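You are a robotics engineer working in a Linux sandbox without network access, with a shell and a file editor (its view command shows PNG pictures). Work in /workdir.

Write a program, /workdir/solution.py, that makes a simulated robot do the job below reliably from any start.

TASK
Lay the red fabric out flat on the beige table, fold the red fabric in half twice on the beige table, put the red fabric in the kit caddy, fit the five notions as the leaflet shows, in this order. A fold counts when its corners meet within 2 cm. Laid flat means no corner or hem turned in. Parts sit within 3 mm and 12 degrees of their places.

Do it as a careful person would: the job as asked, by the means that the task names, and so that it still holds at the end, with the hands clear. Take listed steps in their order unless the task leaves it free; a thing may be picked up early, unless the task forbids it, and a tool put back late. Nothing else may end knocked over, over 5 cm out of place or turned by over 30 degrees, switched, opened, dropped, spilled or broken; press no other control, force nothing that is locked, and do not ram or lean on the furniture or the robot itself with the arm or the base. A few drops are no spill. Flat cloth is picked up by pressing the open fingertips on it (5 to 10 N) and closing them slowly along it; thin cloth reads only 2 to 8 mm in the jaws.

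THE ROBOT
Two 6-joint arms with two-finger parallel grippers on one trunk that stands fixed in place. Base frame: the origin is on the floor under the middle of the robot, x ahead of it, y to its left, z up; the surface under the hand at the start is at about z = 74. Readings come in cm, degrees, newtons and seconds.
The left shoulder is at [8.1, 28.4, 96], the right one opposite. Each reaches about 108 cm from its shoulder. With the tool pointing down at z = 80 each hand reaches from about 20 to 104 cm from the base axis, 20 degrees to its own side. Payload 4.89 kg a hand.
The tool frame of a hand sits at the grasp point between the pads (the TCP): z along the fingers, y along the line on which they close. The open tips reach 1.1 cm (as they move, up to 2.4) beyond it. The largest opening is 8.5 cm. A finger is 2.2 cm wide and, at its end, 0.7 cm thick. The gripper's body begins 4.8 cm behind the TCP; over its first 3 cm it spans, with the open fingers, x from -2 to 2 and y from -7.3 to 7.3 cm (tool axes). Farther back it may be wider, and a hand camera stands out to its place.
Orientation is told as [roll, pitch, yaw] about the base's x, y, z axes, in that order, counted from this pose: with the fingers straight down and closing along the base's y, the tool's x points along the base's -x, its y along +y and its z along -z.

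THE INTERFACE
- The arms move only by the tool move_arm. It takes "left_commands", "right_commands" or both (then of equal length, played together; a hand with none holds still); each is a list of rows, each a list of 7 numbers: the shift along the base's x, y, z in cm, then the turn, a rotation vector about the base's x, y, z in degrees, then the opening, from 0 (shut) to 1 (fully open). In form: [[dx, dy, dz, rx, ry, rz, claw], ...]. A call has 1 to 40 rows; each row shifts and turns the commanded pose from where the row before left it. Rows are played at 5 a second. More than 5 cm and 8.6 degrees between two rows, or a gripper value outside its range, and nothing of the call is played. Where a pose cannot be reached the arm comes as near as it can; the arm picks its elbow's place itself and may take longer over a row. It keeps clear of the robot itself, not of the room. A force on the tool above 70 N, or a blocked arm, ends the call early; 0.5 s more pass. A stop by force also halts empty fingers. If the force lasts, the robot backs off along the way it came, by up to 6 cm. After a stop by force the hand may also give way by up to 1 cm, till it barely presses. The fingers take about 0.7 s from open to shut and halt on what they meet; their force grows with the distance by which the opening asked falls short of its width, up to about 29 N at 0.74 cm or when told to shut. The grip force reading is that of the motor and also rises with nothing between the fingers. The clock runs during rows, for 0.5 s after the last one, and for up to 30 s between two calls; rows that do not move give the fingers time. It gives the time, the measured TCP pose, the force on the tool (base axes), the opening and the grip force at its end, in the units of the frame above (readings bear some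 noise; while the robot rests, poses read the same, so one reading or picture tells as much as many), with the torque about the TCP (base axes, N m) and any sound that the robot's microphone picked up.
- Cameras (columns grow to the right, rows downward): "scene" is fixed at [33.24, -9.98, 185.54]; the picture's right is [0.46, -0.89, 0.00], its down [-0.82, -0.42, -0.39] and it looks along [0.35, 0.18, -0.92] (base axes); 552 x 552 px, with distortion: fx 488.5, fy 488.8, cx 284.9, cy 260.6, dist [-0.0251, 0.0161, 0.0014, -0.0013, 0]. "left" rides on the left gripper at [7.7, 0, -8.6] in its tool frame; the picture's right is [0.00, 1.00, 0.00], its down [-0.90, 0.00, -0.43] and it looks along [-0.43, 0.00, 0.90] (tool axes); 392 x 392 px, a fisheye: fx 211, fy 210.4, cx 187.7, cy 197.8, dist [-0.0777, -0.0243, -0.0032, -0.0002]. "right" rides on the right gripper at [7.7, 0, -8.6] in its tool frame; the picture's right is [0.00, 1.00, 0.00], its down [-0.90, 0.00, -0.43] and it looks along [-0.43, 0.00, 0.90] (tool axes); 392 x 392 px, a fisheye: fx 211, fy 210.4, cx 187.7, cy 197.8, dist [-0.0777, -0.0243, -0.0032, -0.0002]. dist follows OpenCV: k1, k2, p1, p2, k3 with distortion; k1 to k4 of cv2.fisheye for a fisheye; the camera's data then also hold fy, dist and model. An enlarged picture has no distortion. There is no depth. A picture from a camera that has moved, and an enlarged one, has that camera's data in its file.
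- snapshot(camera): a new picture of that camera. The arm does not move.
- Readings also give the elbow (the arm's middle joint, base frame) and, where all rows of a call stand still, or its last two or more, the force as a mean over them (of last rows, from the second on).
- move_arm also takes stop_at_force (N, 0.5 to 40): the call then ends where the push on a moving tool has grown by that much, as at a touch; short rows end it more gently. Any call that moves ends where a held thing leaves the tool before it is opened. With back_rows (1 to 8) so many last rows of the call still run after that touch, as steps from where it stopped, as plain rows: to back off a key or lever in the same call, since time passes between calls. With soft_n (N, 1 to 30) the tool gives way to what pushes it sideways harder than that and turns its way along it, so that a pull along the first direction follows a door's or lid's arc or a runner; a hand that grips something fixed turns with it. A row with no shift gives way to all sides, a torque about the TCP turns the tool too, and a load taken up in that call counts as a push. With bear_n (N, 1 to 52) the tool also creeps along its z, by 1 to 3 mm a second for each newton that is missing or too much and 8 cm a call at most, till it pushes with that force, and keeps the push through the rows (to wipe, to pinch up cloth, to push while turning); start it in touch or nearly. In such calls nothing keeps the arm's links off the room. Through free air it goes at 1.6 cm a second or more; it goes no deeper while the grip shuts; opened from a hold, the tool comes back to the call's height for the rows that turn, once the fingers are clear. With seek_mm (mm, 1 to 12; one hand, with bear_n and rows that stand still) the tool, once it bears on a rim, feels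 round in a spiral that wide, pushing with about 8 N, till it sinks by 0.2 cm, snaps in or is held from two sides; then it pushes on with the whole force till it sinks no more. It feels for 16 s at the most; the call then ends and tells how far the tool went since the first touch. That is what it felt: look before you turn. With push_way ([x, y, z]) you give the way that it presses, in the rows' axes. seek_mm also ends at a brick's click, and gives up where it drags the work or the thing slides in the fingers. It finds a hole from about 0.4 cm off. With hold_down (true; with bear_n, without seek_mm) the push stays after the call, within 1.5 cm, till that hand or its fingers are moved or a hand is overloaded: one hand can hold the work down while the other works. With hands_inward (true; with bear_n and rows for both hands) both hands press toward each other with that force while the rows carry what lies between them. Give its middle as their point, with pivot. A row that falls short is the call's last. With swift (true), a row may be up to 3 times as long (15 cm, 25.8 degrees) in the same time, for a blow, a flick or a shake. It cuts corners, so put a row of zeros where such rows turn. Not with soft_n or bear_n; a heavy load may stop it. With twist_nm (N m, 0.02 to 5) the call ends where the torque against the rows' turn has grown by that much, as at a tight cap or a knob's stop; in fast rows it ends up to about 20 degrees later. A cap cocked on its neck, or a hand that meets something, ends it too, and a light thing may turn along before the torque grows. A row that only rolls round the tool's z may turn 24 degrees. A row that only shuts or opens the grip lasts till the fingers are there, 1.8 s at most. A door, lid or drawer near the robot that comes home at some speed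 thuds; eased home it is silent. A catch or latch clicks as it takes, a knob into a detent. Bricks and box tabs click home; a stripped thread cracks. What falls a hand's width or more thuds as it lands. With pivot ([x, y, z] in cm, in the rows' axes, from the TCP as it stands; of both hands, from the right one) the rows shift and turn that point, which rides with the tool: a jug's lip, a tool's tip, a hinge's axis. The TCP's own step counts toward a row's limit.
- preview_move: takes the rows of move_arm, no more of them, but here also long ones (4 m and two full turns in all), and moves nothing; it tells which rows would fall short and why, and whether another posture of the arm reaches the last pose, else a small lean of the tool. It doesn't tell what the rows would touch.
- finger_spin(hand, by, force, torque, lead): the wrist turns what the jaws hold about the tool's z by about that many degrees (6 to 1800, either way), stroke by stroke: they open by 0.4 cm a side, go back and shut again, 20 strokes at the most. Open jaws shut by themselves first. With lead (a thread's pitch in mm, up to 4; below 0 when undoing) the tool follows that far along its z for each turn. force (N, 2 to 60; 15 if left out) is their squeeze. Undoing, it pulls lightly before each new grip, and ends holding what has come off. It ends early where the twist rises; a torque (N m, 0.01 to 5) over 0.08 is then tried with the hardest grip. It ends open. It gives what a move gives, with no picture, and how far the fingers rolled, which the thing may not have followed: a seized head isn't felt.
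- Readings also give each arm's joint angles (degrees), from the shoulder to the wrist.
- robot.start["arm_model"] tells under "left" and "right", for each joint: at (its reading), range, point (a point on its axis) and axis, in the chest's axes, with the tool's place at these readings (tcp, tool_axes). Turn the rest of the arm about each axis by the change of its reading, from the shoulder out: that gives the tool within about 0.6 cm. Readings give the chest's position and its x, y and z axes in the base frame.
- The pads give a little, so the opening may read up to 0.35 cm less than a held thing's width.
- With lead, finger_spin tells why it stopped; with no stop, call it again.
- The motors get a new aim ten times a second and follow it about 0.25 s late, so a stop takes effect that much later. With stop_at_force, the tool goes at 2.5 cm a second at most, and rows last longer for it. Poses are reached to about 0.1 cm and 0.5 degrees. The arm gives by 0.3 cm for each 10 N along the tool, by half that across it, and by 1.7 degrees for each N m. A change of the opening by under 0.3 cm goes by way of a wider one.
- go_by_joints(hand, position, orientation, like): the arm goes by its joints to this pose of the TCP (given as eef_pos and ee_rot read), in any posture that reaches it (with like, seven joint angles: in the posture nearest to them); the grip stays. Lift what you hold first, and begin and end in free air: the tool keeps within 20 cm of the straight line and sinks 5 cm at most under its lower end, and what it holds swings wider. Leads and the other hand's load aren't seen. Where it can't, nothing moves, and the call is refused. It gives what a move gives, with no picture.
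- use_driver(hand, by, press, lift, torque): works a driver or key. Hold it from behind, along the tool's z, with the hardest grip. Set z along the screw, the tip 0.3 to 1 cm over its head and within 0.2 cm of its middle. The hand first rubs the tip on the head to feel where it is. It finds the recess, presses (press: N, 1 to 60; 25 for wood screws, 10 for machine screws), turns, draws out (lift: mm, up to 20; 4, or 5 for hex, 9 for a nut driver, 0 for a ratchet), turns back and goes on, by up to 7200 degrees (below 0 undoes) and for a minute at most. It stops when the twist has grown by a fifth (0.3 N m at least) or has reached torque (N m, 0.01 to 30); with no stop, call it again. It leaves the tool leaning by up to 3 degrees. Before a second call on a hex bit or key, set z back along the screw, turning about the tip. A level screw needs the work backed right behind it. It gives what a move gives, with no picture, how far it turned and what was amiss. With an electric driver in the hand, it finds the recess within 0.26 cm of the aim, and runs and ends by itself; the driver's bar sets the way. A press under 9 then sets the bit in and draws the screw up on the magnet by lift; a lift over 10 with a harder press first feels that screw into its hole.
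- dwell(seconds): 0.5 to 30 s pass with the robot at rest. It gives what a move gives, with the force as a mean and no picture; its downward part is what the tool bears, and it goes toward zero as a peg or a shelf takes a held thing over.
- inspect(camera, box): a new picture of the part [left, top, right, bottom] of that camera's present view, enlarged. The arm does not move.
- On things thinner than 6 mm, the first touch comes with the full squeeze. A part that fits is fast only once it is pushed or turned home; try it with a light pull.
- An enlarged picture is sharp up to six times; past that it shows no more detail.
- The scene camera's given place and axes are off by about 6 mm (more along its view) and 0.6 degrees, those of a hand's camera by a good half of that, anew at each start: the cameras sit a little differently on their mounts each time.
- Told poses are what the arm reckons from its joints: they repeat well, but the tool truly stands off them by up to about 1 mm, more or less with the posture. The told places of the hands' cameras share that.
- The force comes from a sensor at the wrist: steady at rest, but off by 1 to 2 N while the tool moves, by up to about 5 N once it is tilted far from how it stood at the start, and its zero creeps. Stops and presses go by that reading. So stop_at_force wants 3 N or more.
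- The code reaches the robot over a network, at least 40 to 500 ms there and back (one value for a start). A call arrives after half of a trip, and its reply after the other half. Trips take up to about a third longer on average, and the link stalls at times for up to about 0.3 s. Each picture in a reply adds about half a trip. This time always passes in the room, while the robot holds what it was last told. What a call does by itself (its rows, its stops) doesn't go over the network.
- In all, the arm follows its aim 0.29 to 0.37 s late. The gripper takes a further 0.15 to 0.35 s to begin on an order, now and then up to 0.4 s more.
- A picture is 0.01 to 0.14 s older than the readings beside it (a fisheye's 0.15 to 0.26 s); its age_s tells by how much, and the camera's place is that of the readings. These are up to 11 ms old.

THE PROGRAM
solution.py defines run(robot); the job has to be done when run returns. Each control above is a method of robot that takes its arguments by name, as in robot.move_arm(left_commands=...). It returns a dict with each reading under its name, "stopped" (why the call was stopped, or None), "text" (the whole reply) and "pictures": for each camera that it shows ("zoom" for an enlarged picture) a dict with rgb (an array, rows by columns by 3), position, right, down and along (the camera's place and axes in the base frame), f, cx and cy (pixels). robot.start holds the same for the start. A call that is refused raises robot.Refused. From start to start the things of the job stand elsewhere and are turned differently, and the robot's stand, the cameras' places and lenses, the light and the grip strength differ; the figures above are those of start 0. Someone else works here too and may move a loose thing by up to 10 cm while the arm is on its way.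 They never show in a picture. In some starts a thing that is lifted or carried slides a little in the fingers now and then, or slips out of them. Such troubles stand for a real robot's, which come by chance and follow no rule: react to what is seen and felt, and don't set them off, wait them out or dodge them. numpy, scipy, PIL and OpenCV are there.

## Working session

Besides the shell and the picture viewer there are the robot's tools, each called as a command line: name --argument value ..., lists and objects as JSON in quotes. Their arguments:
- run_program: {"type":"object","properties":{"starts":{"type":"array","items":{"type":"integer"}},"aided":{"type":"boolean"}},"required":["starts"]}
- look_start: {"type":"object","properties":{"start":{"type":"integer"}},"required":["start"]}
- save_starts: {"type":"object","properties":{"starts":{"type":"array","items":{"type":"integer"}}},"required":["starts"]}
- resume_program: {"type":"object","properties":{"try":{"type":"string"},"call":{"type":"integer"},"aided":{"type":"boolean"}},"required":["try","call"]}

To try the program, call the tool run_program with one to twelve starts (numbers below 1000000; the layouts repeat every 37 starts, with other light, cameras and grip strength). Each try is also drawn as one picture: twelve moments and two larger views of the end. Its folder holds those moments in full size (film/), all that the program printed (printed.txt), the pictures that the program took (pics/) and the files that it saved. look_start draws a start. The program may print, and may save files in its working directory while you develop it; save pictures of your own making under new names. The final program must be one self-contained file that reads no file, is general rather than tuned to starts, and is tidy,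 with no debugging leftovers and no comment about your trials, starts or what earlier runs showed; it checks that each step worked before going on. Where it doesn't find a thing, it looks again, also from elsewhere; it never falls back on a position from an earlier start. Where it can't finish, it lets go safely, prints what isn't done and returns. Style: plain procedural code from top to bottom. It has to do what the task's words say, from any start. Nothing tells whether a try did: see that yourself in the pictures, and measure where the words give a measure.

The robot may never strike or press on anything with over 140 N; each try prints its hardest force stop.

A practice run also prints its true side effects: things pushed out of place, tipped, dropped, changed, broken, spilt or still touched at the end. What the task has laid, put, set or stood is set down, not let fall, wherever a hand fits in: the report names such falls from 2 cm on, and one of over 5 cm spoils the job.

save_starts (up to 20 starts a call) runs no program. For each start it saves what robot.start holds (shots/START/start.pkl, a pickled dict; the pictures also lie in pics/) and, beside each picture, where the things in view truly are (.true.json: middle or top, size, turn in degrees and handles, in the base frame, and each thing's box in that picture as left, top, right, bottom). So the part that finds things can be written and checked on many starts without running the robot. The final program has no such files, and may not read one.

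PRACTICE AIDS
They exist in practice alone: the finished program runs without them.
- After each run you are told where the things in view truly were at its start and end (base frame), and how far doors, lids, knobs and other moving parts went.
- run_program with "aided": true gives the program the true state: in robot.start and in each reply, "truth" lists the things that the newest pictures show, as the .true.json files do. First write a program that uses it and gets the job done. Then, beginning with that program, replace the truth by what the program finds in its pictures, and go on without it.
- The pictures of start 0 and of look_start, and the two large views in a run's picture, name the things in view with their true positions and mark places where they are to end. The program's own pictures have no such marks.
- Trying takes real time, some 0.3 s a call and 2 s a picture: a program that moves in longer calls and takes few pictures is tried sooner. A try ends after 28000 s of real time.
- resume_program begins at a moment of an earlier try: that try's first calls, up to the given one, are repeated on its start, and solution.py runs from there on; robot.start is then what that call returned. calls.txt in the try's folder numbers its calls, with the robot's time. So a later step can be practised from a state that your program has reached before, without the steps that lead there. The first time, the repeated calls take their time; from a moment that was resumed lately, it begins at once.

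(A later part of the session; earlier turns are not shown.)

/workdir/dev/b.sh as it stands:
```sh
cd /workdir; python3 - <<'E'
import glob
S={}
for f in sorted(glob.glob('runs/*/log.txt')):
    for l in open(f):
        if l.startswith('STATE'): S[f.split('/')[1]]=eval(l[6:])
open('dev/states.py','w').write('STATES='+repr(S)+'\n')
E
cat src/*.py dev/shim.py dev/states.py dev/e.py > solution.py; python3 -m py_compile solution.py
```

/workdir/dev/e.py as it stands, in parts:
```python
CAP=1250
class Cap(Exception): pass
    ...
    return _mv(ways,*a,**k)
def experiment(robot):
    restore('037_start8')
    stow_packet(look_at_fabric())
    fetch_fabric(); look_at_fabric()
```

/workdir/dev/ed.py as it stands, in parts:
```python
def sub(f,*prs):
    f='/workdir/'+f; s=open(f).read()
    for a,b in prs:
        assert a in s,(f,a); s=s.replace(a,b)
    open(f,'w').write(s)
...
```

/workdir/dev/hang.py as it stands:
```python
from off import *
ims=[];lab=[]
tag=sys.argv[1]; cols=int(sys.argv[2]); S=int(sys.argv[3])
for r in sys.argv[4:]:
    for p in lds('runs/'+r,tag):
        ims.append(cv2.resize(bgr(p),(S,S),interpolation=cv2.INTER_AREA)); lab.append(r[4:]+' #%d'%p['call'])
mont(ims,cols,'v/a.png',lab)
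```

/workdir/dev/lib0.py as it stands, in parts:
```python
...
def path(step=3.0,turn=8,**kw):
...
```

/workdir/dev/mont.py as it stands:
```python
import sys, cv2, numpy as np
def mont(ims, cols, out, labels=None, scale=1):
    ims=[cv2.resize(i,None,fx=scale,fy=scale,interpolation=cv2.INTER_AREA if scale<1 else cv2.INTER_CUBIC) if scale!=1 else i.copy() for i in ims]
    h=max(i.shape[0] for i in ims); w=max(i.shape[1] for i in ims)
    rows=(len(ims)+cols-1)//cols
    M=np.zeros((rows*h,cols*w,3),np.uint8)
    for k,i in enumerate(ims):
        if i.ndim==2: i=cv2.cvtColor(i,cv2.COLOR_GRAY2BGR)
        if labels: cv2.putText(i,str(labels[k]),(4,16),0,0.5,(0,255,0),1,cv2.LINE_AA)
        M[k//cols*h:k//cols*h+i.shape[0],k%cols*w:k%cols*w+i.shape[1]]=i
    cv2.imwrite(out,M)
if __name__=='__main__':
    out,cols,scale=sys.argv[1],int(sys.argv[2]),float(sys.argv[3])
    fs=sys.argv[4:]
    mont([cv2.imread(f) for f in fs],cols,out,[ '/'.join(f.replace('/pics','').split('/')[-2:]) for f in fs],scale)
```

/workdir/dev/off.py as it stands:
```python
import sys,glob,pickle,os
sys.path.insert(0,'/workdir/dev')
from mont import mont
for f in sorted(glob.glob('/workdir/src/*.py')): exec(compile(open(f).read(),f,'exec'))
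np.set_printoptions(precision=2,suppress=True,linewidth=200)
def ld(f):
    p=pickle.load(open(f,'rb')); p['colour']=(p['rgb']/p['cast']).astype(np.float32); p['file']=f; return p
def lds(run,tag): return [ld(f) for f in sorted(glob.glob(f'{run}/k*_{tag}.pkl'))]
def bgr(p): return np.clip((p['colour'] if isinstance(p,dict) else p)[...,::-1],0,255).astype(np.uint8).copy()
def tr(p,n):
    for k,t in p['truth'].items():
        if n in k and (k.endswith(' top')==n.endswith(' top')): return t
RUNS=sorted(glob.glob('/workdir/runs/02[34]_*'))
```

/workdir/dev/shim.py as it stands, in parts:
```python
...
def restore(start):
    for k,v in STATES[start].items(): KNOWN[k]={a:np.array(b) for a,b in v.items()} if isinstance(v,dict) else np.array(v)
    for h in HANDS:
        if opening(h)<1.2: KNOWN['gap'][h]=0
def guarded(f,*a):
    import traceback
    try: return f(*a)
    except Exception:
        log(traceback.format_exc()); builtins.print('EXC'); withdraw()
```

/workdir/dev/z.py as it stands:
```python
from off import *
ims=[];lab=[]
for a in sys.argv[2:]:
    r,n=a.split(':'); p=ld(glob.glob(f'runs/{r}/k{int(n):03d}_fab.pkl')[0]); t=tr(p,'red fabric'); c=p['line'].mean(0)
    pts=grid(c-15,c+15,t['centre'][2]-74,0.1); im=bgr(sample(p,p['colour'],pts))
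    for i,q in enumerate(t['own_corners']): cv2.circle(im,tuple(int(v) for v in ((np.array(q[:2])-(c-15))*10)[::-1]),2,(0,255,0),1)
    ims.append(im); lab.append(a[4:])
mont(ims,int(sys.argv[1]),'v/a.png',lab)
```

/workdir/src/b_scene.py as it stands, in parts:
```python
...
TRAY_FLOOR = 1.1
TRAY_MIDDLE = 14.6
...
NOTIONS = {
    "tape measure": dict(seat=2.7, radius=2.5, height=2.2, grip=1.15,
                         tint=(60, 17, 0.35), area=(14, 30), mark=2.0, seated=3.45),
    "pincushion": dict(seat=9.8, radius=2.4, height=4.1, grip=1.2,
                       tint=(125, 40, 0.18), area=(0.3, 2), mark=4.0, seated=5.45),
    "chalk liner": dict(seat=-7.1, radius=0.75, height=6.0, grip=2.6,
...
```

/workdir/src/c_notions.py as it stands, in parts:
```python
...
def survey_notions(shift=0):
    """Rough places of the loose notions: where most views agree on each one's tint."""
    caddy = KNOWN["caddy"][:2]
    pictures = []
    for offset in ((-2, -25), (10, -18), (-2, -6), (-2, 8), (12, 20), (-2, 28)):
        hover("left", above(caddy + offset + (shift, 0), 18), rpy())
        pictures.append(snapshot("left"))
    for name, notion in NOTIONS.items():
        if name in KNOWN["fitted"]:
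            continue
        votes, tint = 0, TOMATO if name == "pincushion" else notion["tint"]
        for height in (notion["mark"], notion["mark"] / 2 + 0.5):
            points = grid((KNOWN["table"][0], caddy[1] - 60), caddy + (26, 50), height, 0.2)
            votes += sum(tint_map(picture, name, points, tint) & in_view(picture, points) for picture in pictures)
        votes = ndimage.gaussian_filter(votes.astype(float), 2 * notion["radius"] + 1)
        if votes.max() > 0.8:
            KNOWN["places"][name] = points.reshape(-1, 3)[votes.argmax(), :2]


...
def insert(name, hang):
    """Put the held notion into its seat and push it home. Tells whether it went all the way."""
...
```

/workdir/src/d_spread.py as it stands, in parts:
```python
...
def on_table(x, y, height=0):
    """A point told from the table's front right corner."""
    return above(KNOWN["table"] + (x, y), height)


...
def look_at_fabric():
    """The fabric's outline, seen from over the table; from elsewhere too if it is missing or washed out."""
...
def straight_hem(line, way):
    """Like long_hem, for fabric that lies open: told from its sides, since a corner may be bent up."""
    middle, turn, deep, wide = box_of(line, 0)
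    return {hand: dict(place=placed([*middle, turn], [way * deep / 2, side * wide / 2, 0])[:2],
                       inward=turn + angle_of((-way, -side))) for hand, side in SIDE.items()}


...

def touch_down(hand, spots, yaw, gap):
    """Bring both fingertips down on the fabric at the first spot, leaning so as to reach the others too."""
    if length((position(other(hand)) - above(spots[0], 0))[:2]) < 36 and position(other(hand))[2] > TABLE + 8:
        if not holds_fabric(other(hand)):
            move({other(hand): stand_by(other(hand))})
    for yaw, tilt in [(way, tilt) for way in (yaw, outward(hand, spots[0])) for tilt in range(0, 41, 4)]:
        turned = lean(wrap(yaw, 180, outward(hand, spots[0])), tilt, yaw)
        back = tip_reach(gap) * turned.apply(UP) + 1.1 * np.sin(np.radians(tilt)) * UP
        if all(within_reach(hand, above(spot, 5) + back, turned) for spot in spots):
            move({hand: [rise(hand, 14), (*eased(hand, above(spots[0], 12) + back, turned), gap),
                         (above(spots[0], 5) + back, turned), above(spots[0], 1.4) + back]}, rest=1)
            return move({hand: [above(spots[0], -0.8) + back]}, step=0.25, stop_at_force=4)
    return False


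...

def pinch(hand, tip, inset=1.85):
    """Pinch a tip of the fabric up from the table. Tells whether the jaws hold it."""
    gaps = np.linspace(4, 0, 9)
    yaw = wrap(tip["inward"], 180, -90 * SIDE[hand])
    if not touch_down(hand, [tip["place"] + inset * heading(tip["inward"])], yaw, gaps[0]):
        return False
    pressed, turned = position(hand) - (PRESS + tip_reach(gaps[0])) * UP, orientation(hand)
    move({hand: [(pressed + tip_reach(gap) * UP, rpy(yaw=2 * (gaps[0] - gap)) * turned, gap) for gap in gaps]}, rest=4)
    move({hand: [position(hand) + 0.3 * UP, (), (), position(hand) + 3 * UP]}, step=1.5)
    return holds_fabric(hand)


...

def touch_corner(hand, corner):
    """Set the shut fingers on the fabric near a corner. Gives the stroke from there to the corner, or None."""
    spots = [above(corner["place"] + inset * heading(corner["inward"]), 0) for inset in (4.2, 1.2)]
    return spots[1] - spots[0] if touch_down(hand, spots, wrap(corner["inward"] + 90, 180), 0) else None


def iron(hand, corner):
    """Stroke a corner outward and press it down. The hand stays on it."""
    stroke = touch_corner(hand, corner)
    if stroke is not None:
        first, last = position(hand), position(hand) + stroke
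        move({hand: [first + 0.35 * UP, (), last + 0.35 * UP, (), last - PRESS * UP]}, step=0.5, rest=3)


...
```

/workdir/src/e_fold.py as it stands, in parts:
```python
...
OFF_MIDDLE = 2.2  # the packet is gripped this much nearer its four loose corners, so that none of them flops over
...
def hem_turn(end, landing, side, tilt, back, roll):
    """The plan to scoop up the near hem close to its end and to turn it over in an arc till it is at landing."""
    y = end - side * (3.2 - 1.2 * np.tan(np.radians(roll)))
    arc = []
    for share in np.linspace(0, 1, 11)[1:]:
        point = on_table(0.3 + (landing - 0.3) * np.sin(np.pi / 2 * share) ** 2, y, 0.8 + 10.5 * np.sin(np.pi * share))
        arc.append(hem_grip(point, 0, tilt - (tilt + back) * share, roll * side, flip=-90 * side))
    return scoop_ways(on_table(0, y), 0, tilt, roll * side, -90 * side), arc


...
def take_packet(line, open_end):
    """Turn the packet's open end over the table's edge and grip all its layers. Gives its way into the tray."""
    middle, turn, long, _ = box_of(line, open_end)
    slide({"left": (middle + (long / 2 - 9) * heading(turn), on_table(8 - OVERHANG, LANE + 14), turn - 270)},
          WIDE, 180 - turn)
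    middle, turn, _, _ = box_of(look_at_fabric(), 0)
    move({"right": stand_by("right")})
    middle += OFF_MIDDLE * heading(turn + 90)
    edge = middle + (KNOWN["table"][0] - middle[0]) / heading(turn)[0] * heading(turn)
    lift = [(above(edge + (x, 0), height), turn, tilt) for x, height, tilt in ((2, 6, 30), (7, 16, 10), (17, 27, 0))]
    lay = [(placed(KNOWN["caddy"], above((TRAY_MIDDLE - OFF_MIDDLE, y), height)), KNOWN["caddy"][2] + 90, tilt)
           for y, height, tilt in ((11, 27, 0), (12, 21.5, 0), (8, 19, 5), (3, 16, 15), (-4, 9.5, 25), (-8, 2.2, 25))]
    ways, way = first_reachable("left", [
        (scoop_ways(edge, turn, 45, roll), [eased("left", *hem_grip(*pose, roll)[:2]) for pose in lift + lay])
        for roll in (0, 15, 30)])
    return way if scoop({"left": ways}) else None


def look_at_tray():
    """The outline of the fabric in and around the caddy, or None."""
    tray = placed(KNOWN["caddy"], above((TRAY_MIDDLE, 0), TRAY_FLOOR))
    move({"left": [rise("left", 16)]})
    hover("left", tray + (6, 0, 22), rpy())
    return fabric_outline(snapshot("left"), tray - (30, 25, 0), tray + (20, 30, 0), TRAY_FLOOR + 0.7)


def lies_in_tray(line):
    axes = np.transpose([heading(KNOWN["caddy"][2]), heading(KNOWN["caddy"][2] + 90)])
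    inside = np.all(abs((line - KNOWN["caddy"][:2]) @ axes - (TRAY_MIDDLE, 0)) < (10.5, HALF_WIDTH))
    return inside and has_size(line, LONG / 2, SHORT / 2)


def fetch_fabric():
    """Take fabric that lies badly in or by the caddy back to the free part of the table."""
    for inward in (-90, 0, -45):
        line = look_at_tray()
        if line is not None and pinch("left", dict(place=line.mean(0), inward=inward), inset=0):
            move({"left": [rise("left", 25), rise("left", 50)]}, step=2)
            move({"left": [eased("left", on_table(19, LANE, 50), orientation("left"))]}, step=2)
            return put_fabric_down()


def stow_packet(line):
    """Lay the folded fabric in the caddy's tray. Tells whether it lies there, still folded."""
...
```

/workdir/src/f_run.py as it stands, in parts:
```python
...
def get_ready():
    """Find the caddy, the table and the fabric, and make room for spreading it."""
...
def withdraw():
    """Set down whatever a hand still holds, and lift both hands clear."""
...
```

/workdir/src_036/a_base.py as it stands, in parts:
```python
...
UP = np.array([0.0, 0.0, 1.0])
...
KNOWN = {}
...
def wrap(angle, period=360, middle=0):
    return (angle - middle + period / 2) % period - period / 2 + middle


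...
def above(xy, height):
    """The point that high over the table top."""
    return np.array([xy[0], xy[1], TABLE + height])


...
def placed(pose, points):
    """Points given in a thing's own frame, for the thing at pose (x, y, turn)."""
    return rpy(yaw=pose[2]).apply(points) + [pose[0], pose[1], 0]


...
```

View /workdir/v/a.png

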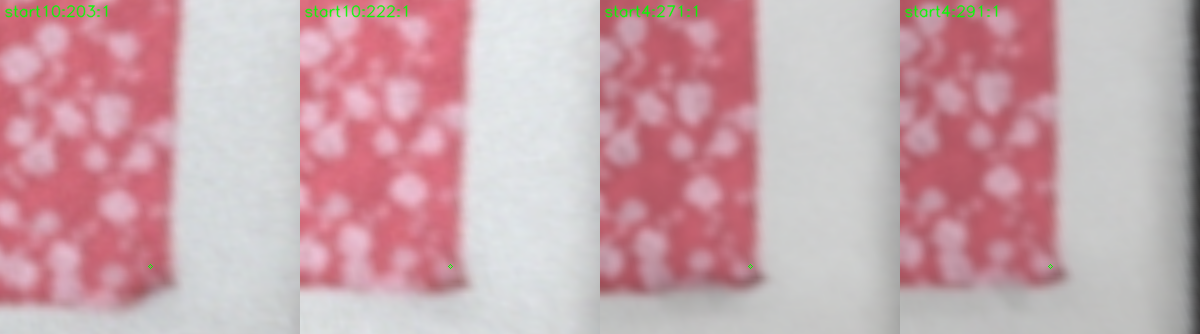

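```bash
cd /workdir && python3 - <<'E'
import sys; sys.path.insert(0,'dev')
from ed import *
sub('src/e_fold.py',
('''        point = on_table(0.3 + (landing - 0.3) * np.sin(np.pi / 2 * share) ** 2, y, 0.8 + 10.5 * np.sin(np.pi * share))
''','''        advance = max(share, np.sin(np.pi / 2 * share) ** 2)
        point = on_table(0.3 + (landing - 0.3) * advance, y, 0.8 + 10.5 * np.sin(np.pi * share))
'''),
('''    lay = [(placed(KNOWN["caddy"], above((TRAY_MIDDLE - OFF_MIDDLE, y), height)), KNOWN["caddy"][2] + 90, tilt)
''','''    caddy = KNOWN["caddy"]
    lay = [(placed(caddy, above((TRAY_MIDDLE - OFF_MIDDLE + height / 15, y), height)), caddy[2] + 90, tilt)
'''),
('(-8, 2.2, 25)','(-8, 2.2, 32)'),
('''    line = look_at_tray()
    return line is not None and lies_in_tray(line)
''','''    line = look_at_tray()
    if lies_in_tray(line):
        iron("left", straight_hem(line, -1)["right"], TRAY_FLOOR)
        line = look_at_tray()
    return lies_in_tray(line)
'''),
('''def lies_in_tray(line):
''','''def lies_in_tray(line):
    if line is None:
        return False
'''))
sub('src/d_spread.py',
('def touch_down(hand, spots, yaw, gap):','def touch_down(hand, spots, yaw, gap, ground=0):'),
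('+ 1.1 * np.sin(np.radians(tilt)) * UP\n','+ (ground + 1.1 * np.sin(np.radians(tilt))) * UP\n'),
('def touch_corner(hand, corner):','def touch_corner(hand, corner, ground=0):'),
('wrap(corner["inward"] + 90, 180), 0) else','wrap(corner["inward"] + 90, 180), 0, ground) else'),
('def iron(hand, corner):','def iron(hand, corner, ground=0):'),
('stroke = touch_corner(hand, corner)','stroke = touch_corner(hand, corner, ground)'),
('def pinch(hand, tip, inset=1.85):','def pinch(hand, tip, inset=1.85, ground=0):'),
('yaw, gaps[0]):','yaw, gaps[0], ground):'))
sub('src/e_fold.py',('inward=inward), inset=0)','inward=inward), 0, TRAY_FLOOR)'))
s=open('dev/e_full.py').read()
s=s[:s.index('def experiment')]+'''def experiment(robot):
    restore('037_start8')
    stow_packet(look_at_fabric())
'''
open('dev/e.py','w').write(s)
E
bash dev/b.sh
```

```text
(no output)
```

resume_program --try "037_start8" --call 245 --aided true

```text
start 8: the program ran to its end; ended at 566 s after 57 calls; force stops 0; side effects: none; picture: runs/039_start8/film.png
truly, at the start (base frame, cm): red fabric middle [64.7, -17.1, 76.2], its own corners [[71.7, -20.7, 76.1], [62.6, -6.5, 75.9], [66.2, -20.0, 78.2], [62.7, -33.9, 74.1]], 20% lying open; beige table top [86.5, 27.0, 74.0], turned 90.0 degrees; kit caddy top [75.3, 30.0, 75.1], turned -90.0 degrees; fabric glue pen middle [57.6, 51.7, 77.6], turned 114.0 degrees; round tape measure middle [50.8, 35.8, 75.4], turned -90.0 degrees; brass thimble middle [52.3, 49.6, 75.1], turned 129.0 degrees; pincushion middle [48.6, 20.6, 76.3], turned -22.0 degrees; chalk liner middle [45.7, 44.4, 77.3], turned 100.0 degrees; black class mat middle [66.0, 30.0, 74.1], turned -90.0 degrees; kit caddy middle [71.2, 30.0, 76.0],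 turned -90.0 degrees
truly, at the end (base frame, cm): red fabric middle [74.9, 30.1, 75.5], its own corners [[69.4, 18.9, 75.6], [68.1, 18.8, 75.1], [68.1, 19.1, 75.7], [68.5, 18.9, 75.7]], 26% lying open; beige table top [86.5, 27.0, 74.0], turned 90.0 degrees; kit caddy top [75.4, 30.0, 75.1], turned -90.0 degrees; fabric glue pen middle [57.6, 51.7, 77.6], turned 114.0 degrees; round tape measure middle [50.8, 35.8, 75.4], turned -90.0 degrees; brass thimble middle [52.3, 49.6, 75.1], turned 129.0 degrees; pincushion middle [48.6, 20.6, 76.3], turned -22.0 degrees; chalk liner middle [45.7, 44.4, 77.3], turned 100.0 degrees; kit caddy middle [71.2, 30.0, 76.0], turned -90.0 degrees; black class mat middle [66.0, 30.0, 74.1], turned -90.0 degrees; leaflet middle [101.1, 11.4, 87.3], turned -90.0 degrees
```

```bash
cd /workdir; python3 dev/hang.py hang 4 380 039_start8; cp v/a.png v/b.png; grep -E "^TRUE|^> |#(4|5)[0-9] t" runs/039_start8/log.txt | cut -c1-200; python3 dev/z.py 2 $(ls runs/039_start8/k*_fab.pkl | tail -2 | sed -E 's/.*k0*([0-9]+)_fab.pkl/039_start8:\1/'); python3 dev/mont.py v/a.png 1 1 v/b.png v/a.png
```

```text
TRUE look#6 area 351 [[70.3, -0.7, 74.4], [72.2, -1.2, 74.1], [72.0, -1.5, 74.5], [71.5, -0.7, 74.6]] 30:1.2 21:0.5 32:0.9 01:2.0 31:1.0 02:1.9 0.25 76.7
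> find_caddy #15 t467 -> None [-10.45, 0.12, -0.08]
TRUE look#24 area 358 [[41.2, 3.4, 73.8], [42.1, 5.1, 72.9], [41.8, 5.0, 74.1], [41.2, 4.6, 73.9]] 30:1.2 21:1.2 32:0.7 01:2.1 31:1.4 02:1.7 0.25 76.4
TRUE look#28 area 351 [[41.2, 3.4, 73.8], [42.1, 5.1, 72.9], [41.8, 5.0, 74.1], [41.2, 4.6, 73.9]] 30:1.2 21:1.2 32:0.7 01:2.1 31:1.4 02:1.7 0.25 76.4
> scoop #33 t514 {'left': ['..', '..']} -> True 
  #40 t=537 l12 [73.86, 25.0, 85.64] [25.0, 0.1, 0.0] F[1.5, -1.0, -0.6] o0.32
  #42 t=539 l6 [73.26, 20.87, 78.29] [31.9, 0.0, 0.1] F[2.7, -1.3, -0.2] o0.32
  #44 t=544 r20 [55.59, -52.91, 103.96] [0.0, 0.2, 0.0] F[-0.3, -0.3, -0.8] o8.53
  #45 t=546 l4 [73.25, 20.89, 78.28] [31.9, 0.0, 0.1] F[1.9, -1.2, -0.5] o2.13
  #46 t=550 l13 [73.26, 17.9, 88.36] [31.9, 0.0, 0.1] F[2.4, -1.6, -0.8] o2.13
  #47 t=551 l1 [73.2, 17.96, 89.96] [31.9, 0.0, 0.1] F[1.5, -1.2, -0.6] o2.13
  #49 t=553 l6 [81.39, 30.08, 97.06] [0.1, 0.0, 0.0] F[0.6, 0.5, 0.0] o8.53
TRUE look#50 area 345 [[69.4, 18.9, 75.8], [68.2, 18.8, 75.1], [68.2, 19.1, 75.9], [68.5, 18.8, 75.8]] 30:0.9 21:0.9 32:0.4 01:1.4 31:0.8 02:1.2 0.26 77.7
> has_size #50 t553 .. 23.0 15.0 -> True [[23.15, 15.61], [91.92, 22.54, 14.81], 344.57]
> lies_in_tray #50 t553 .. -> True 
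  #51 t=556 l11 [70.96, 21.89, 78.83] [0.2, 0.0, -43.3] F[0.6, -0.3, 0.2] o0.00
  #52 t=558 l9 [70.99, 21.92, 77.85] [0.2, 0.0, -43.2] F[0.3, -0.3, 1.7] o0.00 stopped in row 7 (left hand): the force on the tool changed by as much as was asked; the commanded pose now lies on the r
  #53 t=561 l13 [68.95, 19.71, 77.77] [0.2, -0.1, -43.2] F[0.0, 0.5, 3.2] o0.00
  #54 t=563 l3 [68.91, 19.73, 89.87] [0.2, -0.1, -43.2] F[0.1, 0.1, -0.2] o0.00
  #56 t=565 l8 [81.29, 30.15, 97.05] [0.0, 0.2, 0.0] F[0.3, 0.0, -0.3] o8.53
TRUE look#57 area 344 [[69.4, 18.9, 75.6], [68.1, 18.8, 75.1], [68.1, 19.1, 75.7], [68.5, 18.9, 75.7]] 30:0.9 21:0.7 32:0.4 01:1.4 31:0.7 02:1.3 0.26 77.7
> has_size #57 t565 .. 23.0 15.0 -> True [[23.14, 15.61], [91.81, 22.48, 14.8], 343.63]
> lies_in_tray #57 t565 .. -> True 
```

View /workdir/v/a.png

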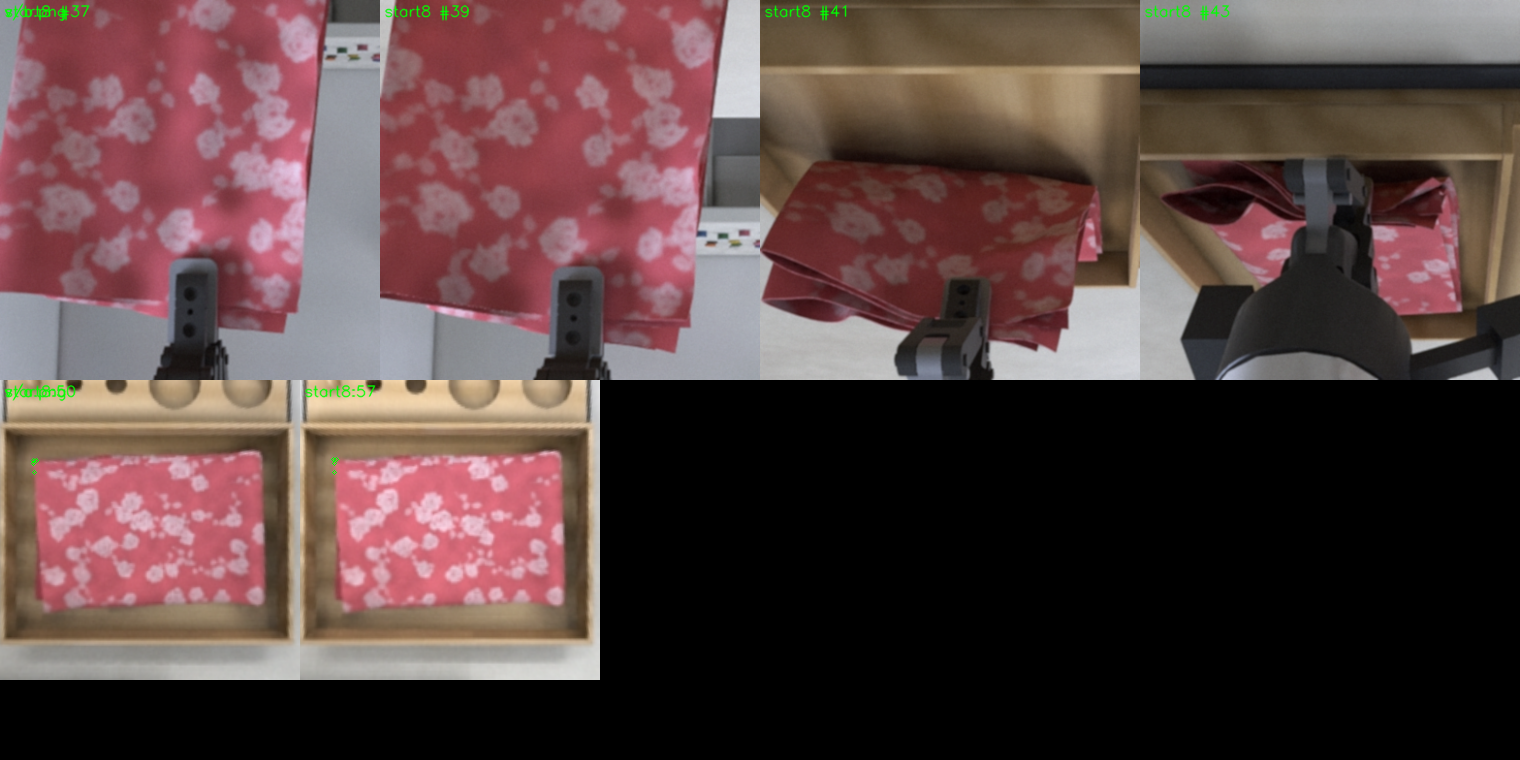

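```bash
cd /workdir && cp dev/e_full.py dev/e_hang.py && python3 - <<'E'
s=open('dev/e_full.py').read()
s=s[:s.index('_lh=')].replace('CAP=1250','CAP=1500')+'''def experiment(robot):
    get_ready()
    guarded(put_fabric_away)
    for n in NOTIONS:
        if KNOWN['readings']['time_s']<CAP: guarded(fit_notion,n)
    withdraw()
'''
open('dev/e_full.py','w').write(s); open('dev/e.py','w').write(s)
E
bash dev/b.sh; cp -r src src_040
```

```text
(no output)
```

run_program --starts '[38,39,40,41,42,43,46,48,50,51,53,54]' --aided true

```text
start 38: the program ran to its end; ended at 737 s after 434 calls; force stops 0; side effects: none; picture: runs/040_start38/film.png
truly, at the start (base frame, cm): red fabric middle [60.2, -6.3, 76.2], its own corners [[67.5, -11.2, 74.6], [58.5, 4.8, 74.6], [62.2, -9.7, 78.7], [61.6, -21.8, 74.1]], 20% lying open; beige table top [81.5, 32.0, 74.0], turned 90.0 degrees; kit caddy top [70.3, 35.0, 75.1], turned -90.0 degrees; fabric glue pen middle [53.1, 55.3, 77.6], turned -159.0 degrees; round tape measure middle [45.8, 40.8, 75.4], turned -90.0 degrees; brass thimble middle [47.3, 64.6, 75.1], turned 3.0 degrees; pincushion middle [43.0, 26.6, 76.3], turned -43.0 degrees; chalk liner middle [48.3, 33.8, 77.3], turned 168.0 degrees; kit caddy middle [66.2, 35.0, 76.0], turned -90.0 degrees; black class mat middle [61.0, 35.0, 74.1], turned -90.0 degrees; leaflet middle [97.0, 12.2, 87.3], turned -81.0 degrees
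truly, at the end (base frame, cm): red fabric middle [70.0, 34.9, 75.4], its own corners [[63.2, 23.8, 75.8], [64.6, 25.5, 75.1], [63.2, 24.1, 75.6], [63.4, 23.4, 75.7]], 26% lying open; beige table top [81.5, 32.0, 74.0], turned 90.0 degrees; kit caddy top [70.4, 35.0, 75.1], turned -90.0 degrees; fabric glue pen middle [55.7, 31.9, 78.7], turned -159.0 degrees; round tape measure middle [55.7, 37.7, 76.2], turned -90.0 degrees; brass thimble middle [55.7, 24.0, 77.3], turned 3.0 degrees; pincushion middle [55.8, 44.9, 77.1], turned -43.0 degrees; chalk liner middle [55.7, 28.0, 78.1], turned 168.0 degrees; black class mat middle [61.0, 35.0, 74.1], turned -90.0 degrees; kit caddy middle [66.3, 35.0, 76.0], turned -90.0 degrees

start 39: the program ran to its end; ended at 634 s after 349 calls; force stops 0; side effects: none; picture: runs/040_start39/film.png
truly, at the start (base frame, cm): red fabric middle [75.7, -6.9, 76.1], its own corners [[82.0, -12.6, 74.3], [79.8, 4.2, 74.6], [79.8, -9.4, 78.6], [69.5, -20.8, 74.1]], 20% lying open; beige table top [96.5, 27.0, 74.0], turned 90.0 degrees; kit caddy top [85.3, 30.0, 75.1], turned -90.0 degrees; fabric glue pen middle [63.1, 55.6, 77.6], turned 55.0 degrees; round tape measure middle [81.3, 8.4, 75.1], turned 39.0 degrees; brass thimble middle [69.3, 54.0, 75.1], turned 105.0 degrees; pincushion middle [60.6, 19.7, 76.3], turned -168.0 degrees; chalk liner middle [65.2, 6.7, 77.0], turned -60.0 degrees; black class mat middle [76.0, 30.0, 74.1], turned -90.0 degrees; kit caddy middle [81.2, 30.0, 76.0], turned -90.0 degrees
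truly, at the end (base frame, cm): red fabric middle [71.8, -9.0, 75.6], its own corners [[79.6, -0.7, 74.2], [72.9, -12.1, 74.4], [77.4, -3.8, 74.1], [73.1, -10.2, 77.8]], 20% lying open; beige table top [96.5, 27.0, 74.0], turned 90.0 degrees; kit caddy top [85.3, 30.0, 75.1], turned -90.0 degrees; fabric glue pen middle [70.7, 27.1, 78.7], turned 55.0 degrees; round tape measure middle [70.8, 32.6, 76.2], turned 38.0 degrees; brass thimble middle [70.7, 19.0, 77.3], turned 107.0 degrees; pincushion middle [70.7, 39.8, 77.1], turned 177.0 degrees; chalk liner middle [70.8, 22.9, 78.1], turned -61.0 degrees; black class mat middle [76.0, 30.0, 74.1], turned -90.0 degrees; kit caddy middle [81.2, 30.0, 76.0], turned -90.0 degrees; leaflet middle [109.9, 8.0, 87.3], turned -91.0 degrees
EXC
The right hand isn't clear: a pose is out of reach.

start 40: the program ran to its end; ended at 1210 s after 673 calls; force stops 0; side effects: none; picture: runs/040_start40/film.png
truly, at the start (base frame, cm): red fabric middle [64.8, -15.5, 76.2], its own corners [[72.5, -21.1, 74.3], [65.8, -5.2, 74.6], [66.6, -17.5, 78.7], [63.0, -31.8, 74.1]], 21% lying open; beige table top [86.5, 22.0, 74.0], turned 90.0 degrees; kit caddy top [75.3, 25.0, 75.1], turned -90.0 degrees; fabric glue pen middle [50.3, 44.6, 75.0], turned -166.0 degrees; round tape measure middle [50.8, 30.8, 75.4], turned -90.0 degrees; brass thimble middle [52.3, 47.8, 75.1], turned 164.0 degrees; pincushion middle [50.8, 17.9, 76.3], turned -90.0 degrees; chalk liner middle [52.9, 0.9, 77.0], turned 167.0 degrees; black class mat middle [66.0, 25.0, 74.1], turned -90.0 degrees; kit caddy middle [71.2, 25.0, 76.0], turned -90.0 degrees
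truly, at the end (base frame, cm): red fabric middle [75.4, 25.2, 75.5], its own corners [[69.6, 13.7, 75.8], [68.1, 14.5, 75.1], [68.1, 14.3, 75.6], [68.3, 14.0, 75.6]], 26% lying open; beige table top [86.5, 22.0, 74.0], turned 90.0 degrees; kit caddy top [75.6, 24.8, 75.1], turned -90.0 degrees; fabric glue pen middle [61.0, 22.0, 78.7], turned 58.0 degrees; round tape measure middle [61.0, 27.6, 76.2], turned -90.0 degrees; brass thimble middle [60.9, 14.0, 77.3], turned -112.0 degrees; pincushion middle [61.1, 34.8, 77.1], turned -90.0 degrees; chalk liner middle [60.9, 17.9, 78.1], turned 166.0 degrees; black class mat middle [66.0, 25.0, 74.1], turned -90.0 degrees; kit caddy middle [71.4, 24.9, 76.0], turned -90.0 degrees

start 41: the program ran to its end; ended at 1069 s after 558 calls; force stops 0; side effects: none; picture: runs/040_start41/film.png
truly, at the start (base frame, cm): red fabric middle [63.1, -21.0, 76.4], its own corners [[69.5, -25.7, 76.4], [61.4, -12.1, 75.1], [65.5, -22.9, 78.6], [64.2, -36.8, 74.1]], 19% lying open; beige table top [91.5, 22.0, 74.0], turned 90.0 degrees; kit caddy top [80.3, 25.0, 75.1], turned -90.0 degrees; fabric glue pen middle [75.8, 43.3, 77.6], turned 174.0 degrees; round tape measure middle [53.4, 39.2, 75.4], turned 87.0 degrees; brass thimble middle [65.5, 1.5, 75.1], turned 153.0 degrees; pincushion middle [51.5, 15.3, 76.3], turned 175.0 degrees; chalk liner middle [53.1, 22.5, 77.3], turned -179.0 degrees; black class mat middle [71.0, 25.0, 74.1], turned -90.0 degrees; kit caddy middle [76.2, 25.0, 76.0], turned -90.0 degrees
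truly, at the end (base frame, cm): red fabric middle [79.6, 24.8, 75.4], its own corners [[73.0, 14.0, 76.0], [72.5, 13.4, 75.2], [72.5, 13.5, 75.3], [72.7, 14.0, 75.6]], 26% lying open; beige table top [91.5, 22.0, 74.0], turned 90.0 degrees; kit caddy top [80.3, 25.0, 75.1], turned -90.0 degrees; fabric glue pen middle [65.6, 22.1, 78.7], turned 174.0 degrees; round tape measure middle [65.6, 27.8, 76.2], turned 86.0 degrees; brass thimble middle [65.6, 14.1, 77.3], turned 171.0 degrees; pincushion middle [65.6, 34.9, 77.1], turned 174.0 degrees; chalk liner middle [65.6, 17.9, 78.1], turned -164.0 degrees; black class mat middle [71.0, 25.0, 74.1], turned -90.0 degrees; kit caddy middle [76.2, 25.0, 76.0], turned -90.0 degrees

start 42: the program ran to its end; ended at 1097 s after 510 calls; force stops 0; side effects: none; picture: runs/040_start42/film.png
truly, at the start (base frame, cm): red fabric middle [72.8, 0.6, 76.4], its own corners [[78.7, -5.5, 74.7], [77.2, 11.6, 74.3], [72.8, -5.3, 79.0], [64.8, -12.8, 74.1]], 20% lying open; beige table top [96.5, 37.0, 74.0], turned 90.0 degrees; kit caddy top [85.3, 40.0, 75.1], turned -90.0 degrees; fabric glue pen middle [58.1, 21.1, 75.0], turned -176.0 degrees; round tape measure middle [58.9, 53.8, 75.4], turned -94.0 degrees; brass thimble middle [74.1, 58.0, 75.1], turned 150.0 degrees; pincushion middle [66.5, 9.0, 76.0], turned 58.0 degrees; chalk liner middle [60.4, 38.7, 77.3], turned -69.0 degrees; black class mat middle [76.0, 40.0, 74.1], turned -90.0 degrees; kit caddy middle [81.2, 40.0, 76.0], turned -90.0 degrees
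truly, at the end (base frame, cm): red fabric middle [85.3, 39.7, 75.4], its own corners [[77.5, 29.7, 75.7], [78.4, 28.4, 75.1], [78.5, 28.7, 75.3], [78.3, 28.6, 75.6]], 26% lying open; beige table top [96.5, 37.0, 74.0], turned 90.0 degrees; kit caddy top [85.5, 40.0, 75.1], turned -90.0 degrees; fabric glue pen middle [70.7, 37.0, 78.7], turned -174.0 degrees; round tape measure middle [70.8, 42.7, 76.2], turned -94.0 degrees; brass thimble middle [70.7, 29.0, 77.3], turned 150.0 degrees; pincushion middle [70.8, 49.8, 77.1], turned 43.0 degrees; chalk liner middle [70.7, 32.8, 78.1], turned -69.0 degrees; black class mat middle [76.0, 40.0, 74.1], turned -90.0 degrees; kit caddy middle [81.3, 40.0, 76.0], turned -90.0 degrees

start 43: the program ran to its end; ended at 702 s after 370 calls; force stops 0; side effects: none; picture: runs/040_start43/film.png
truly, at the start (base frame, cm): red fabric middle [68.0, -15.0, 75.9], its own corners [[73.8, -20.8, 75.3], [74.1, -4.6, 74.1], [66.1, -21.0, 78.4], [62.0, -28.2, 74.1]], 19% lying open; beige table top [86.5, 22.0, 74.0], turned 90.0 degrees; kit caddy top [75.3, 25.0, 75.1], turned -90.0 degrees; fabric glue pen middle [45.4, 23.9, 77.9], turned 149.0 degrees; round tape measure middle [59.9, 3.3, 75.1], turned 33.0 degrees; brass thimble middle [54.1, 32.2, 75.4], turned 134.0 degrees; pincushion middle [49.2, 17.5, 76.3], turned 29.0 degrees; chalk liner middle [47.7, 33.4, 77.3], turned -117.0 degrees; kit caddy middle [71.2, 25.0, 76.0], turned -90.0 degrees; black class mat middle [66.0, 25.0, 74.1], turned -90.0 degrees
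truly, at the end (base frame, cm): red fabric middle [61.3, -13.4, 75.4], its own corners [[63.0, -13.9, 74.2], [57.7, -17.2, 74.1], [60.6, -10.5, 74.0], [63.6, -15.4, 74.9]], 18% lying open; beige table top [86.5, 22.0, 74.0], turned 90.0 degrees; kit caddy top [76.4, 24.6, 75.1], turned -90.0 degrees; fabric glue pen middle [61.8, 21.8, 78.7], turned 148.0 degrees; round tape measure middle [61.8, 27.5, 76.2], turned 33.0 degrees; brass thimble middle [61.8, 13.8, 77.3], turned 130.0 degrees; pincushion middle [61.9, 34.5, 77.1], turned 29.0 degrees; chalk liner middle [61.7, 17.6, 78.1], turned -117.0 degrees; black class mat middle [66.0, 25.0, 74.1], turned -90.0 degrees; kit caddy middle [72.3, 24.7, 76.0], turned -90.0 degrees; leaflet middle [100.9, 3.6, 87.3], turned -83.0 degrees
EXC
The right hand isn't clear: a pose is out of reach.

start 46: the program ran to its end; ended at 1143 s after 589 calls; force stops 0; side effects: none; picture: runs/040_start46/film.png
truly, at the start (base frame, cm): red fabric middle [53.2, -10.6, 76.4], its own corners [[60.4, -14.6, 75.0], [51.5, -0.4, 75.9], [52.6, -14.9, 79.1], [56.3, -26.1, 74.5]], 19% lying open; beige table top [81.5, 27.0, 74.0], turned 90.0 degrees; kit caddy top [70.3, 30.0, 75.1], turned -90.0 degrees; fabric glue pen middle [51.5, 3.9, 77.6], turned 109.0 degrees; round tape measure middle [41.2, 40.6, 75.4], turned -107.0 degrees; brass thimble middle [49.1, 28.9, 75.4], turned -84.0 degrees; pincushion middle [43.1, 22.3, 76.3], turned -18.0 degrees; chalk liner middle [60.8, 8.2, 77.0], turned 90.0 degrees; black class mat middle [61.0, 30.0, 74.1], turned -90.0 degrees; kit caddy middle [66.2, 30.0, 76.0], turned -90.0 degrees
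truly, at the end (base frame, cm): red fabric middle [70.3, 29.8, 75.4], its own corners [[62.9, 18.8, 75.5], [63.1, 18.8, 75.5], [63.5, 18.6, 75.1], [63.1, 19.4, 75.7]], 26% lying open; beige table top [81.5, 27.0, 74.0], turned 90.0 degrees; kit caddy top [70.4, 30.0, 75.1], turned -90.0 degrees; fabric glue pen middle [55.7, 27.0, 78.7], turned 108.0 degrees; round tape measure middle [55.7, 32.8, 76.2], turned -106.0 degrees; brass thimble middle [55.7, 19.0, 77.3], turned 7.0 degrees; pincushion middle [55.7, 39.8, 77.1], turned -18.0 degrees; chalk liner middle [55.7, 22.9, 78.1], turned 90.0 degrees; black class mat middle [61.0, 30.0, 74.1], turned -90.0 degrees; kit caddy middle [66.2, 30.0, 76.0], turned -90.0 degrees

start 48: the program ran to its end; ended at 900 s after 500 calls; force stops 0; side effects: none; picture: runs/040_start48/film.png
truly, at the start (base frame, cm): red fabric middle [65.9, -4.6, 76.5], its own corners [[71.4, -10.1, 74.9], [70.6, 6.9, 76.3], [69.0, -8.9, 77.1], [58.1, -18.8, 74.1]], 19% lying open; beige table top [91.5, 32.0, 74.0], turned 90.0 degrees; kit caddy top [80.3, 35.0, 75.1], turned -90.0 degrees; fabric glue pen middle [63.6, 54.7, 77.6], turned -39.0 degrees; round tape measure middle [62.7, 61.7, 75.1], turned -21.0 degrees; brass thimble middle [50.5, 37.8, 75.4], turned 105.0 degrees; pincushion middle [51.1, 27.0, 76.3], turned -139.0 degrees; chalk liner middle [64.1, 13.6, 77.0], turned 80.0 degrees; black class mat middle [71.0, 35.0, 74.1], turned -90.0 degrees; kit caddy middle [76.2, 35.0, 76.0], turned -90.0 degrees
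truly, at the end (base frame, cm): red fabric middle [80.7, 34.9, 75.4], its own corners [[73.5, 23.8, 75.8], [73.5, 24.2, 75.7], [73.7, 24.0, 75.2], [73.1, 24.6, 76.1]], 25% lying open; beige table top [91.5, 32.0, 74.0], turned 90.0 degrees; kit caddy top [80.6, 35.0, 75.1], turned -90.0 degrees; fabric glue pen middle [65.9, 32.0, 78.7], turned -38.0 degrees; round tape measure middle [65.9, 37.7, 76.2], turned -14.0 degrees; brass thimble middle [65.8, 24.0, 77.3], turned 113.0 degrees; pincushion middle [65.9, 44.7, 77.1], turned -140.0 degrees; chalk liner middle [65.8, 27.9, 78.1], turned 79.0 degrees; black class mat middle [71.0, 35.0, 74.1], turned -90.0 degrees; kit caddy middle [76.4, 35.0, 76.0], turned -90.0 degrees

start 50: the program ran to its end; ended at 907 s after 481 calls; force stops 1, the hardest at 70 N; side effects: none; picture: runs/040_start50/film.png
truly, at the start (base frame, cm): red fabric middle [56.7, -12.3, 76.4], its own corners [[63.1, -17.4, 76.3], [56.0, -0.3, 74.8], [60.0, -13.4, 79.8], [53.1, -27.8, 74.1]], 19% lying open; beige table top [81.5, 27.0, 74.0], turned 90.0 degrees; kit caddy top [70.3, 30.0, 75.1], turned -90.0 degrees; fabric glue pen middle [40.5, 33.5, 77.9], turned -2.0 degrees; round tape measure middle [45.1, 13.5, 75.3], turned 48.0 degrees; brass thimble middle [48.2, 30.8, 75.4], turned 158.0 degrees; pincushion middle [47.2, 37.1, 76.3], turned 103.0 degrees; chalk liner middle [58.3, 53.5, 77.0], turned -129.0 degrees; kit caddy middle [66.2, 30.0, 76.0], turned -90.0 degrees; black class mat middle [61.0, 30.0, 74.1], turned -90.0 degrees
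truly, at the end (base frame, cm): red fabric middle [70.0, 30.3, 75.4], its own corners [[63.7, 19.2, 75.8], [63.1, 19.1, 75.1], [63.1, 19.3, 75.3], [63.3, 19.3, 75.7]], 26% lying open; beige table top [81.5, 27.0, 74.0], turned 90.0 degrees; kit caddy top [70.3, 30.0, 75.1], turned -90.0 degrees; fabric glue pen middle [55.7, 27.0, 78.7], turned -2.0 degrees; round tape measure middle [55.7, 32.7, 76.2], turned 47.0 degrees; brass thimble middle [55.6, 19.1, 77.3], turned -144.0 degrees; pincushion middle [55.6, 39.9, 77.1], turned 164.0 degrees; chalk liner middle [55.6, 22.9, 78.1], turned -128.0 degrees; black class mat middle [61.0, 30.0, 74.1], turned -90.0 degrees; kit caddy middle [66.2, 30.0, 76.0], turned -90.0 degrees
Spreading the fabric anew, as an arm met something.

start 51: the program ran to its end; ended at 953 s after 513 calls; force stops 0; side effects: none; picture: runs/040_start51/film.png
truly, at the start (base frame, cm): red fabric middle [73.6, -13.4, 76.6], its own corners [[77.9, -19.9, 74.3], [77.5, -2.1, 74.8], [77.1, -17.1, 79.1], [63.6, -24.8, 74.1]], 18% lying open; beige table top [96.5, 22.0, 74.0], turned 90.0 degrees; kit caddy top [85.3, 25.0, 75.1], turned -90.0 degrees; fabric glue pen middle [56.7, 17.2, 77.9], turned 140.0 degrees; round tape measure middle [61.2, 27.9, 75.4], turned 136.0 degrees; brass thimble middle [64.3, 51.0, 75.1], turned 21.0 degrees; pincushion middle [67.5, -1.2, 76.0], turned -160.0 degrees; chalk liner middle [60.7, 5.6, 77.0], turned 127.0 degrees; black class mat middle [76.0, 25.0, 74.1], turned -90.0 degrees; kit caddy middle [81.2, 25.0, 76.0], turned -90.0 degrees
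truly, at the end (base frame, cm): red fabric middle [85.5, 24.8, 75.5], its own corners [[78.2, 14.1, 76.2], [79.9, 13.6, 75.1], [78.6, 13.9, 75.4], [78.5, 13.5, 75.6]], 26% lying open; beige table top [96.5, 22.0, 74.0], turned 90.0 degrees; kit caddy top [85.4, 25.0, 75.1], turned -90.0 degrees; fabric glue pen middle [70.8, 22.1, 78.7], turned 140.0 degrees; round tape measure middle [70.7, 27.7, 76.2], turned 136.0 degrees; brass thimble middle [70.8, 14.0, 77.3], turned 22.0 degrees; pincushion middle [70.7, 34.8, 77.1], turned -160.0 degrees; chalk liner middle [70.8, 17.9, 78.1], turned 142.0 degrees; black class mat middle [76.0, 25.0, 74.1], turned -90.0 degrees; kit caddy middle [81.2, 25.0, 76.0], turned -90.0 degrees

start 53: the program ran to its end; ended at 855 s after 482 calls; force stops 0; side effects: none; picture: runs/040_start53/film.png
truly, at the start (base frame, cm): red fabric middle [83.6, -15.5, 76.2], its own corners [[88.9, -21.0, 76.0], [85.4, -6.0, 74.6], [80.5, -19.4, 79.1], [75.9, -30.0, 74.1]], 20% lying open; beige table top [101.5, 22.0, 74.0], turned 90.0 degrees; kit caddy top [90.3, 25.0, 75.1], turned -90.0 degrees; fabric glue pen middle [68.6, 48.8, 77.6], turned 111.0 degrees; round tape measure middle [65.0, 9.2, 75.3], turned -61.0 degrees; brass thimble middle [65.1, 40.6, 75.3], turned 125.0 degrees; pincushion middle [65.8, 17.9, 76.3], turned -90.0 degrees; chalk liner middle [78.6, -1.6, 77.0], turned -139.0 degrees; black class mat middle [81.0, 25.0, 74.1], turned -90.0 degrees; kit caddy middle [86.2, 25.0, 76.0], turned -90.0 degrees
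truly, at the end (base frame, cm): red fabric middle [90.3, 24.9, 75.4], its own corners [[83.8, 13.5, 75.6], [84.2, 13.9, 75.1], [83.9, 13.9, 75.2], [83.9, 13.2, 75.5]], 26% lying open; beige table top [101.5, 22.0, 74.0], turned 90.0 degrees; kit caddy top [90.4, 25.0, 75.1], turned -90.0 degrees; fabric glue pen middle [75.7, 22.0, 78.7], turned 111.0 degrees; round tape measure middle [75.7, 27.7, 76.2], turned -60.0 degrees; brass thimble middle [75.7, 13.9, 77.3], turned 115.0 degrees; pincushion middle [75.7, 34.8, 77.1], turned -90.0 degrees; chalk liner middle [75.7, 18.0, 78.1], turned -139.0 degrees; black class mat middle [81.0, 25.0, 74.1], turned -90.0 degrees; kit caddy middle [86.2, 25.0, 76.0], turned -90.0 degrees; leaflet middle [113.9, 7.1, 87.3], turned -92.0 degrees

start 54: the program ran to its end; ended at 1450 s after 723 calls; force stops 0; side effects: none; picture: runs/040_start54/film.png
truly, at the start (base frame, cm): red fabric middle [78.4, -24.2, 76.4], its own corners [[87.4, -27.1, 75.1], [73.5, -16.4, 75.6], [82.8, -26.3, 77.5], [82.9, -38.8, 74.1]], 18% lying open; beige table top [96.5, 22.0, 74.0], turned 90.0 degrees; kit caddy top [85.3, 25.0, 75.1], turned -90.0 degrees; fabric glue pen middle [57.5, 11.3, 77.9], turned 66.0 degrees; round tape measure middle [57.6, 31.3, 75.4], turned -57.0 degrees; brass thimble middle [59.0, 53.5, 75.1], turned 107.0 degrees; pincushion middle [69.3, -4.4, 76.0], turned 141.0 degrees; chalk liner middle [61.6, 18.0, 77.3], turned -96.0 degrees; black class mat middle [76.0, 25.0, 74.1], turned -90.0 degrees; kit caddy middle [81.2, 25.0, 76.0], turned -90.0 degrees
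truly, at the end (base frame, cm): red fabric middle [85.0, 24.9, 75.4], its own corners [[78.8, 13.4, 75.1], [78.2, 14.9, 76.6], [78.0, 14.3, 75.5], [78.6, 13.4, 75.9]], 26% lying open; beige table top [96.5, 22.0, 74.0], turned 90.0 degrees; kit caddy top [85.4, 25.0, 75.1], turned -90.0 degrees; fabric glue pen middle [70.7, 21.9, 78.7], turned 66.0 degrees; round tape measure middle [70.7, 27.8, 76.2], turned -56.0 degrees; brass thimble middle [70.7, 14.0, 77.3], turned 113.0 degrees; pincushion middle [70.7, 34.9, 77.1], turned 141.0 degrees; chalk liner middle [70.8, 18.0, 78.1], turned -96.0 degrees; black class mat middle [76.0, 25.0, 74.1], turned -90.0 degrees; kit caddy middle [81.2, 25.0, 76.0], turned -90.0 degrees
```

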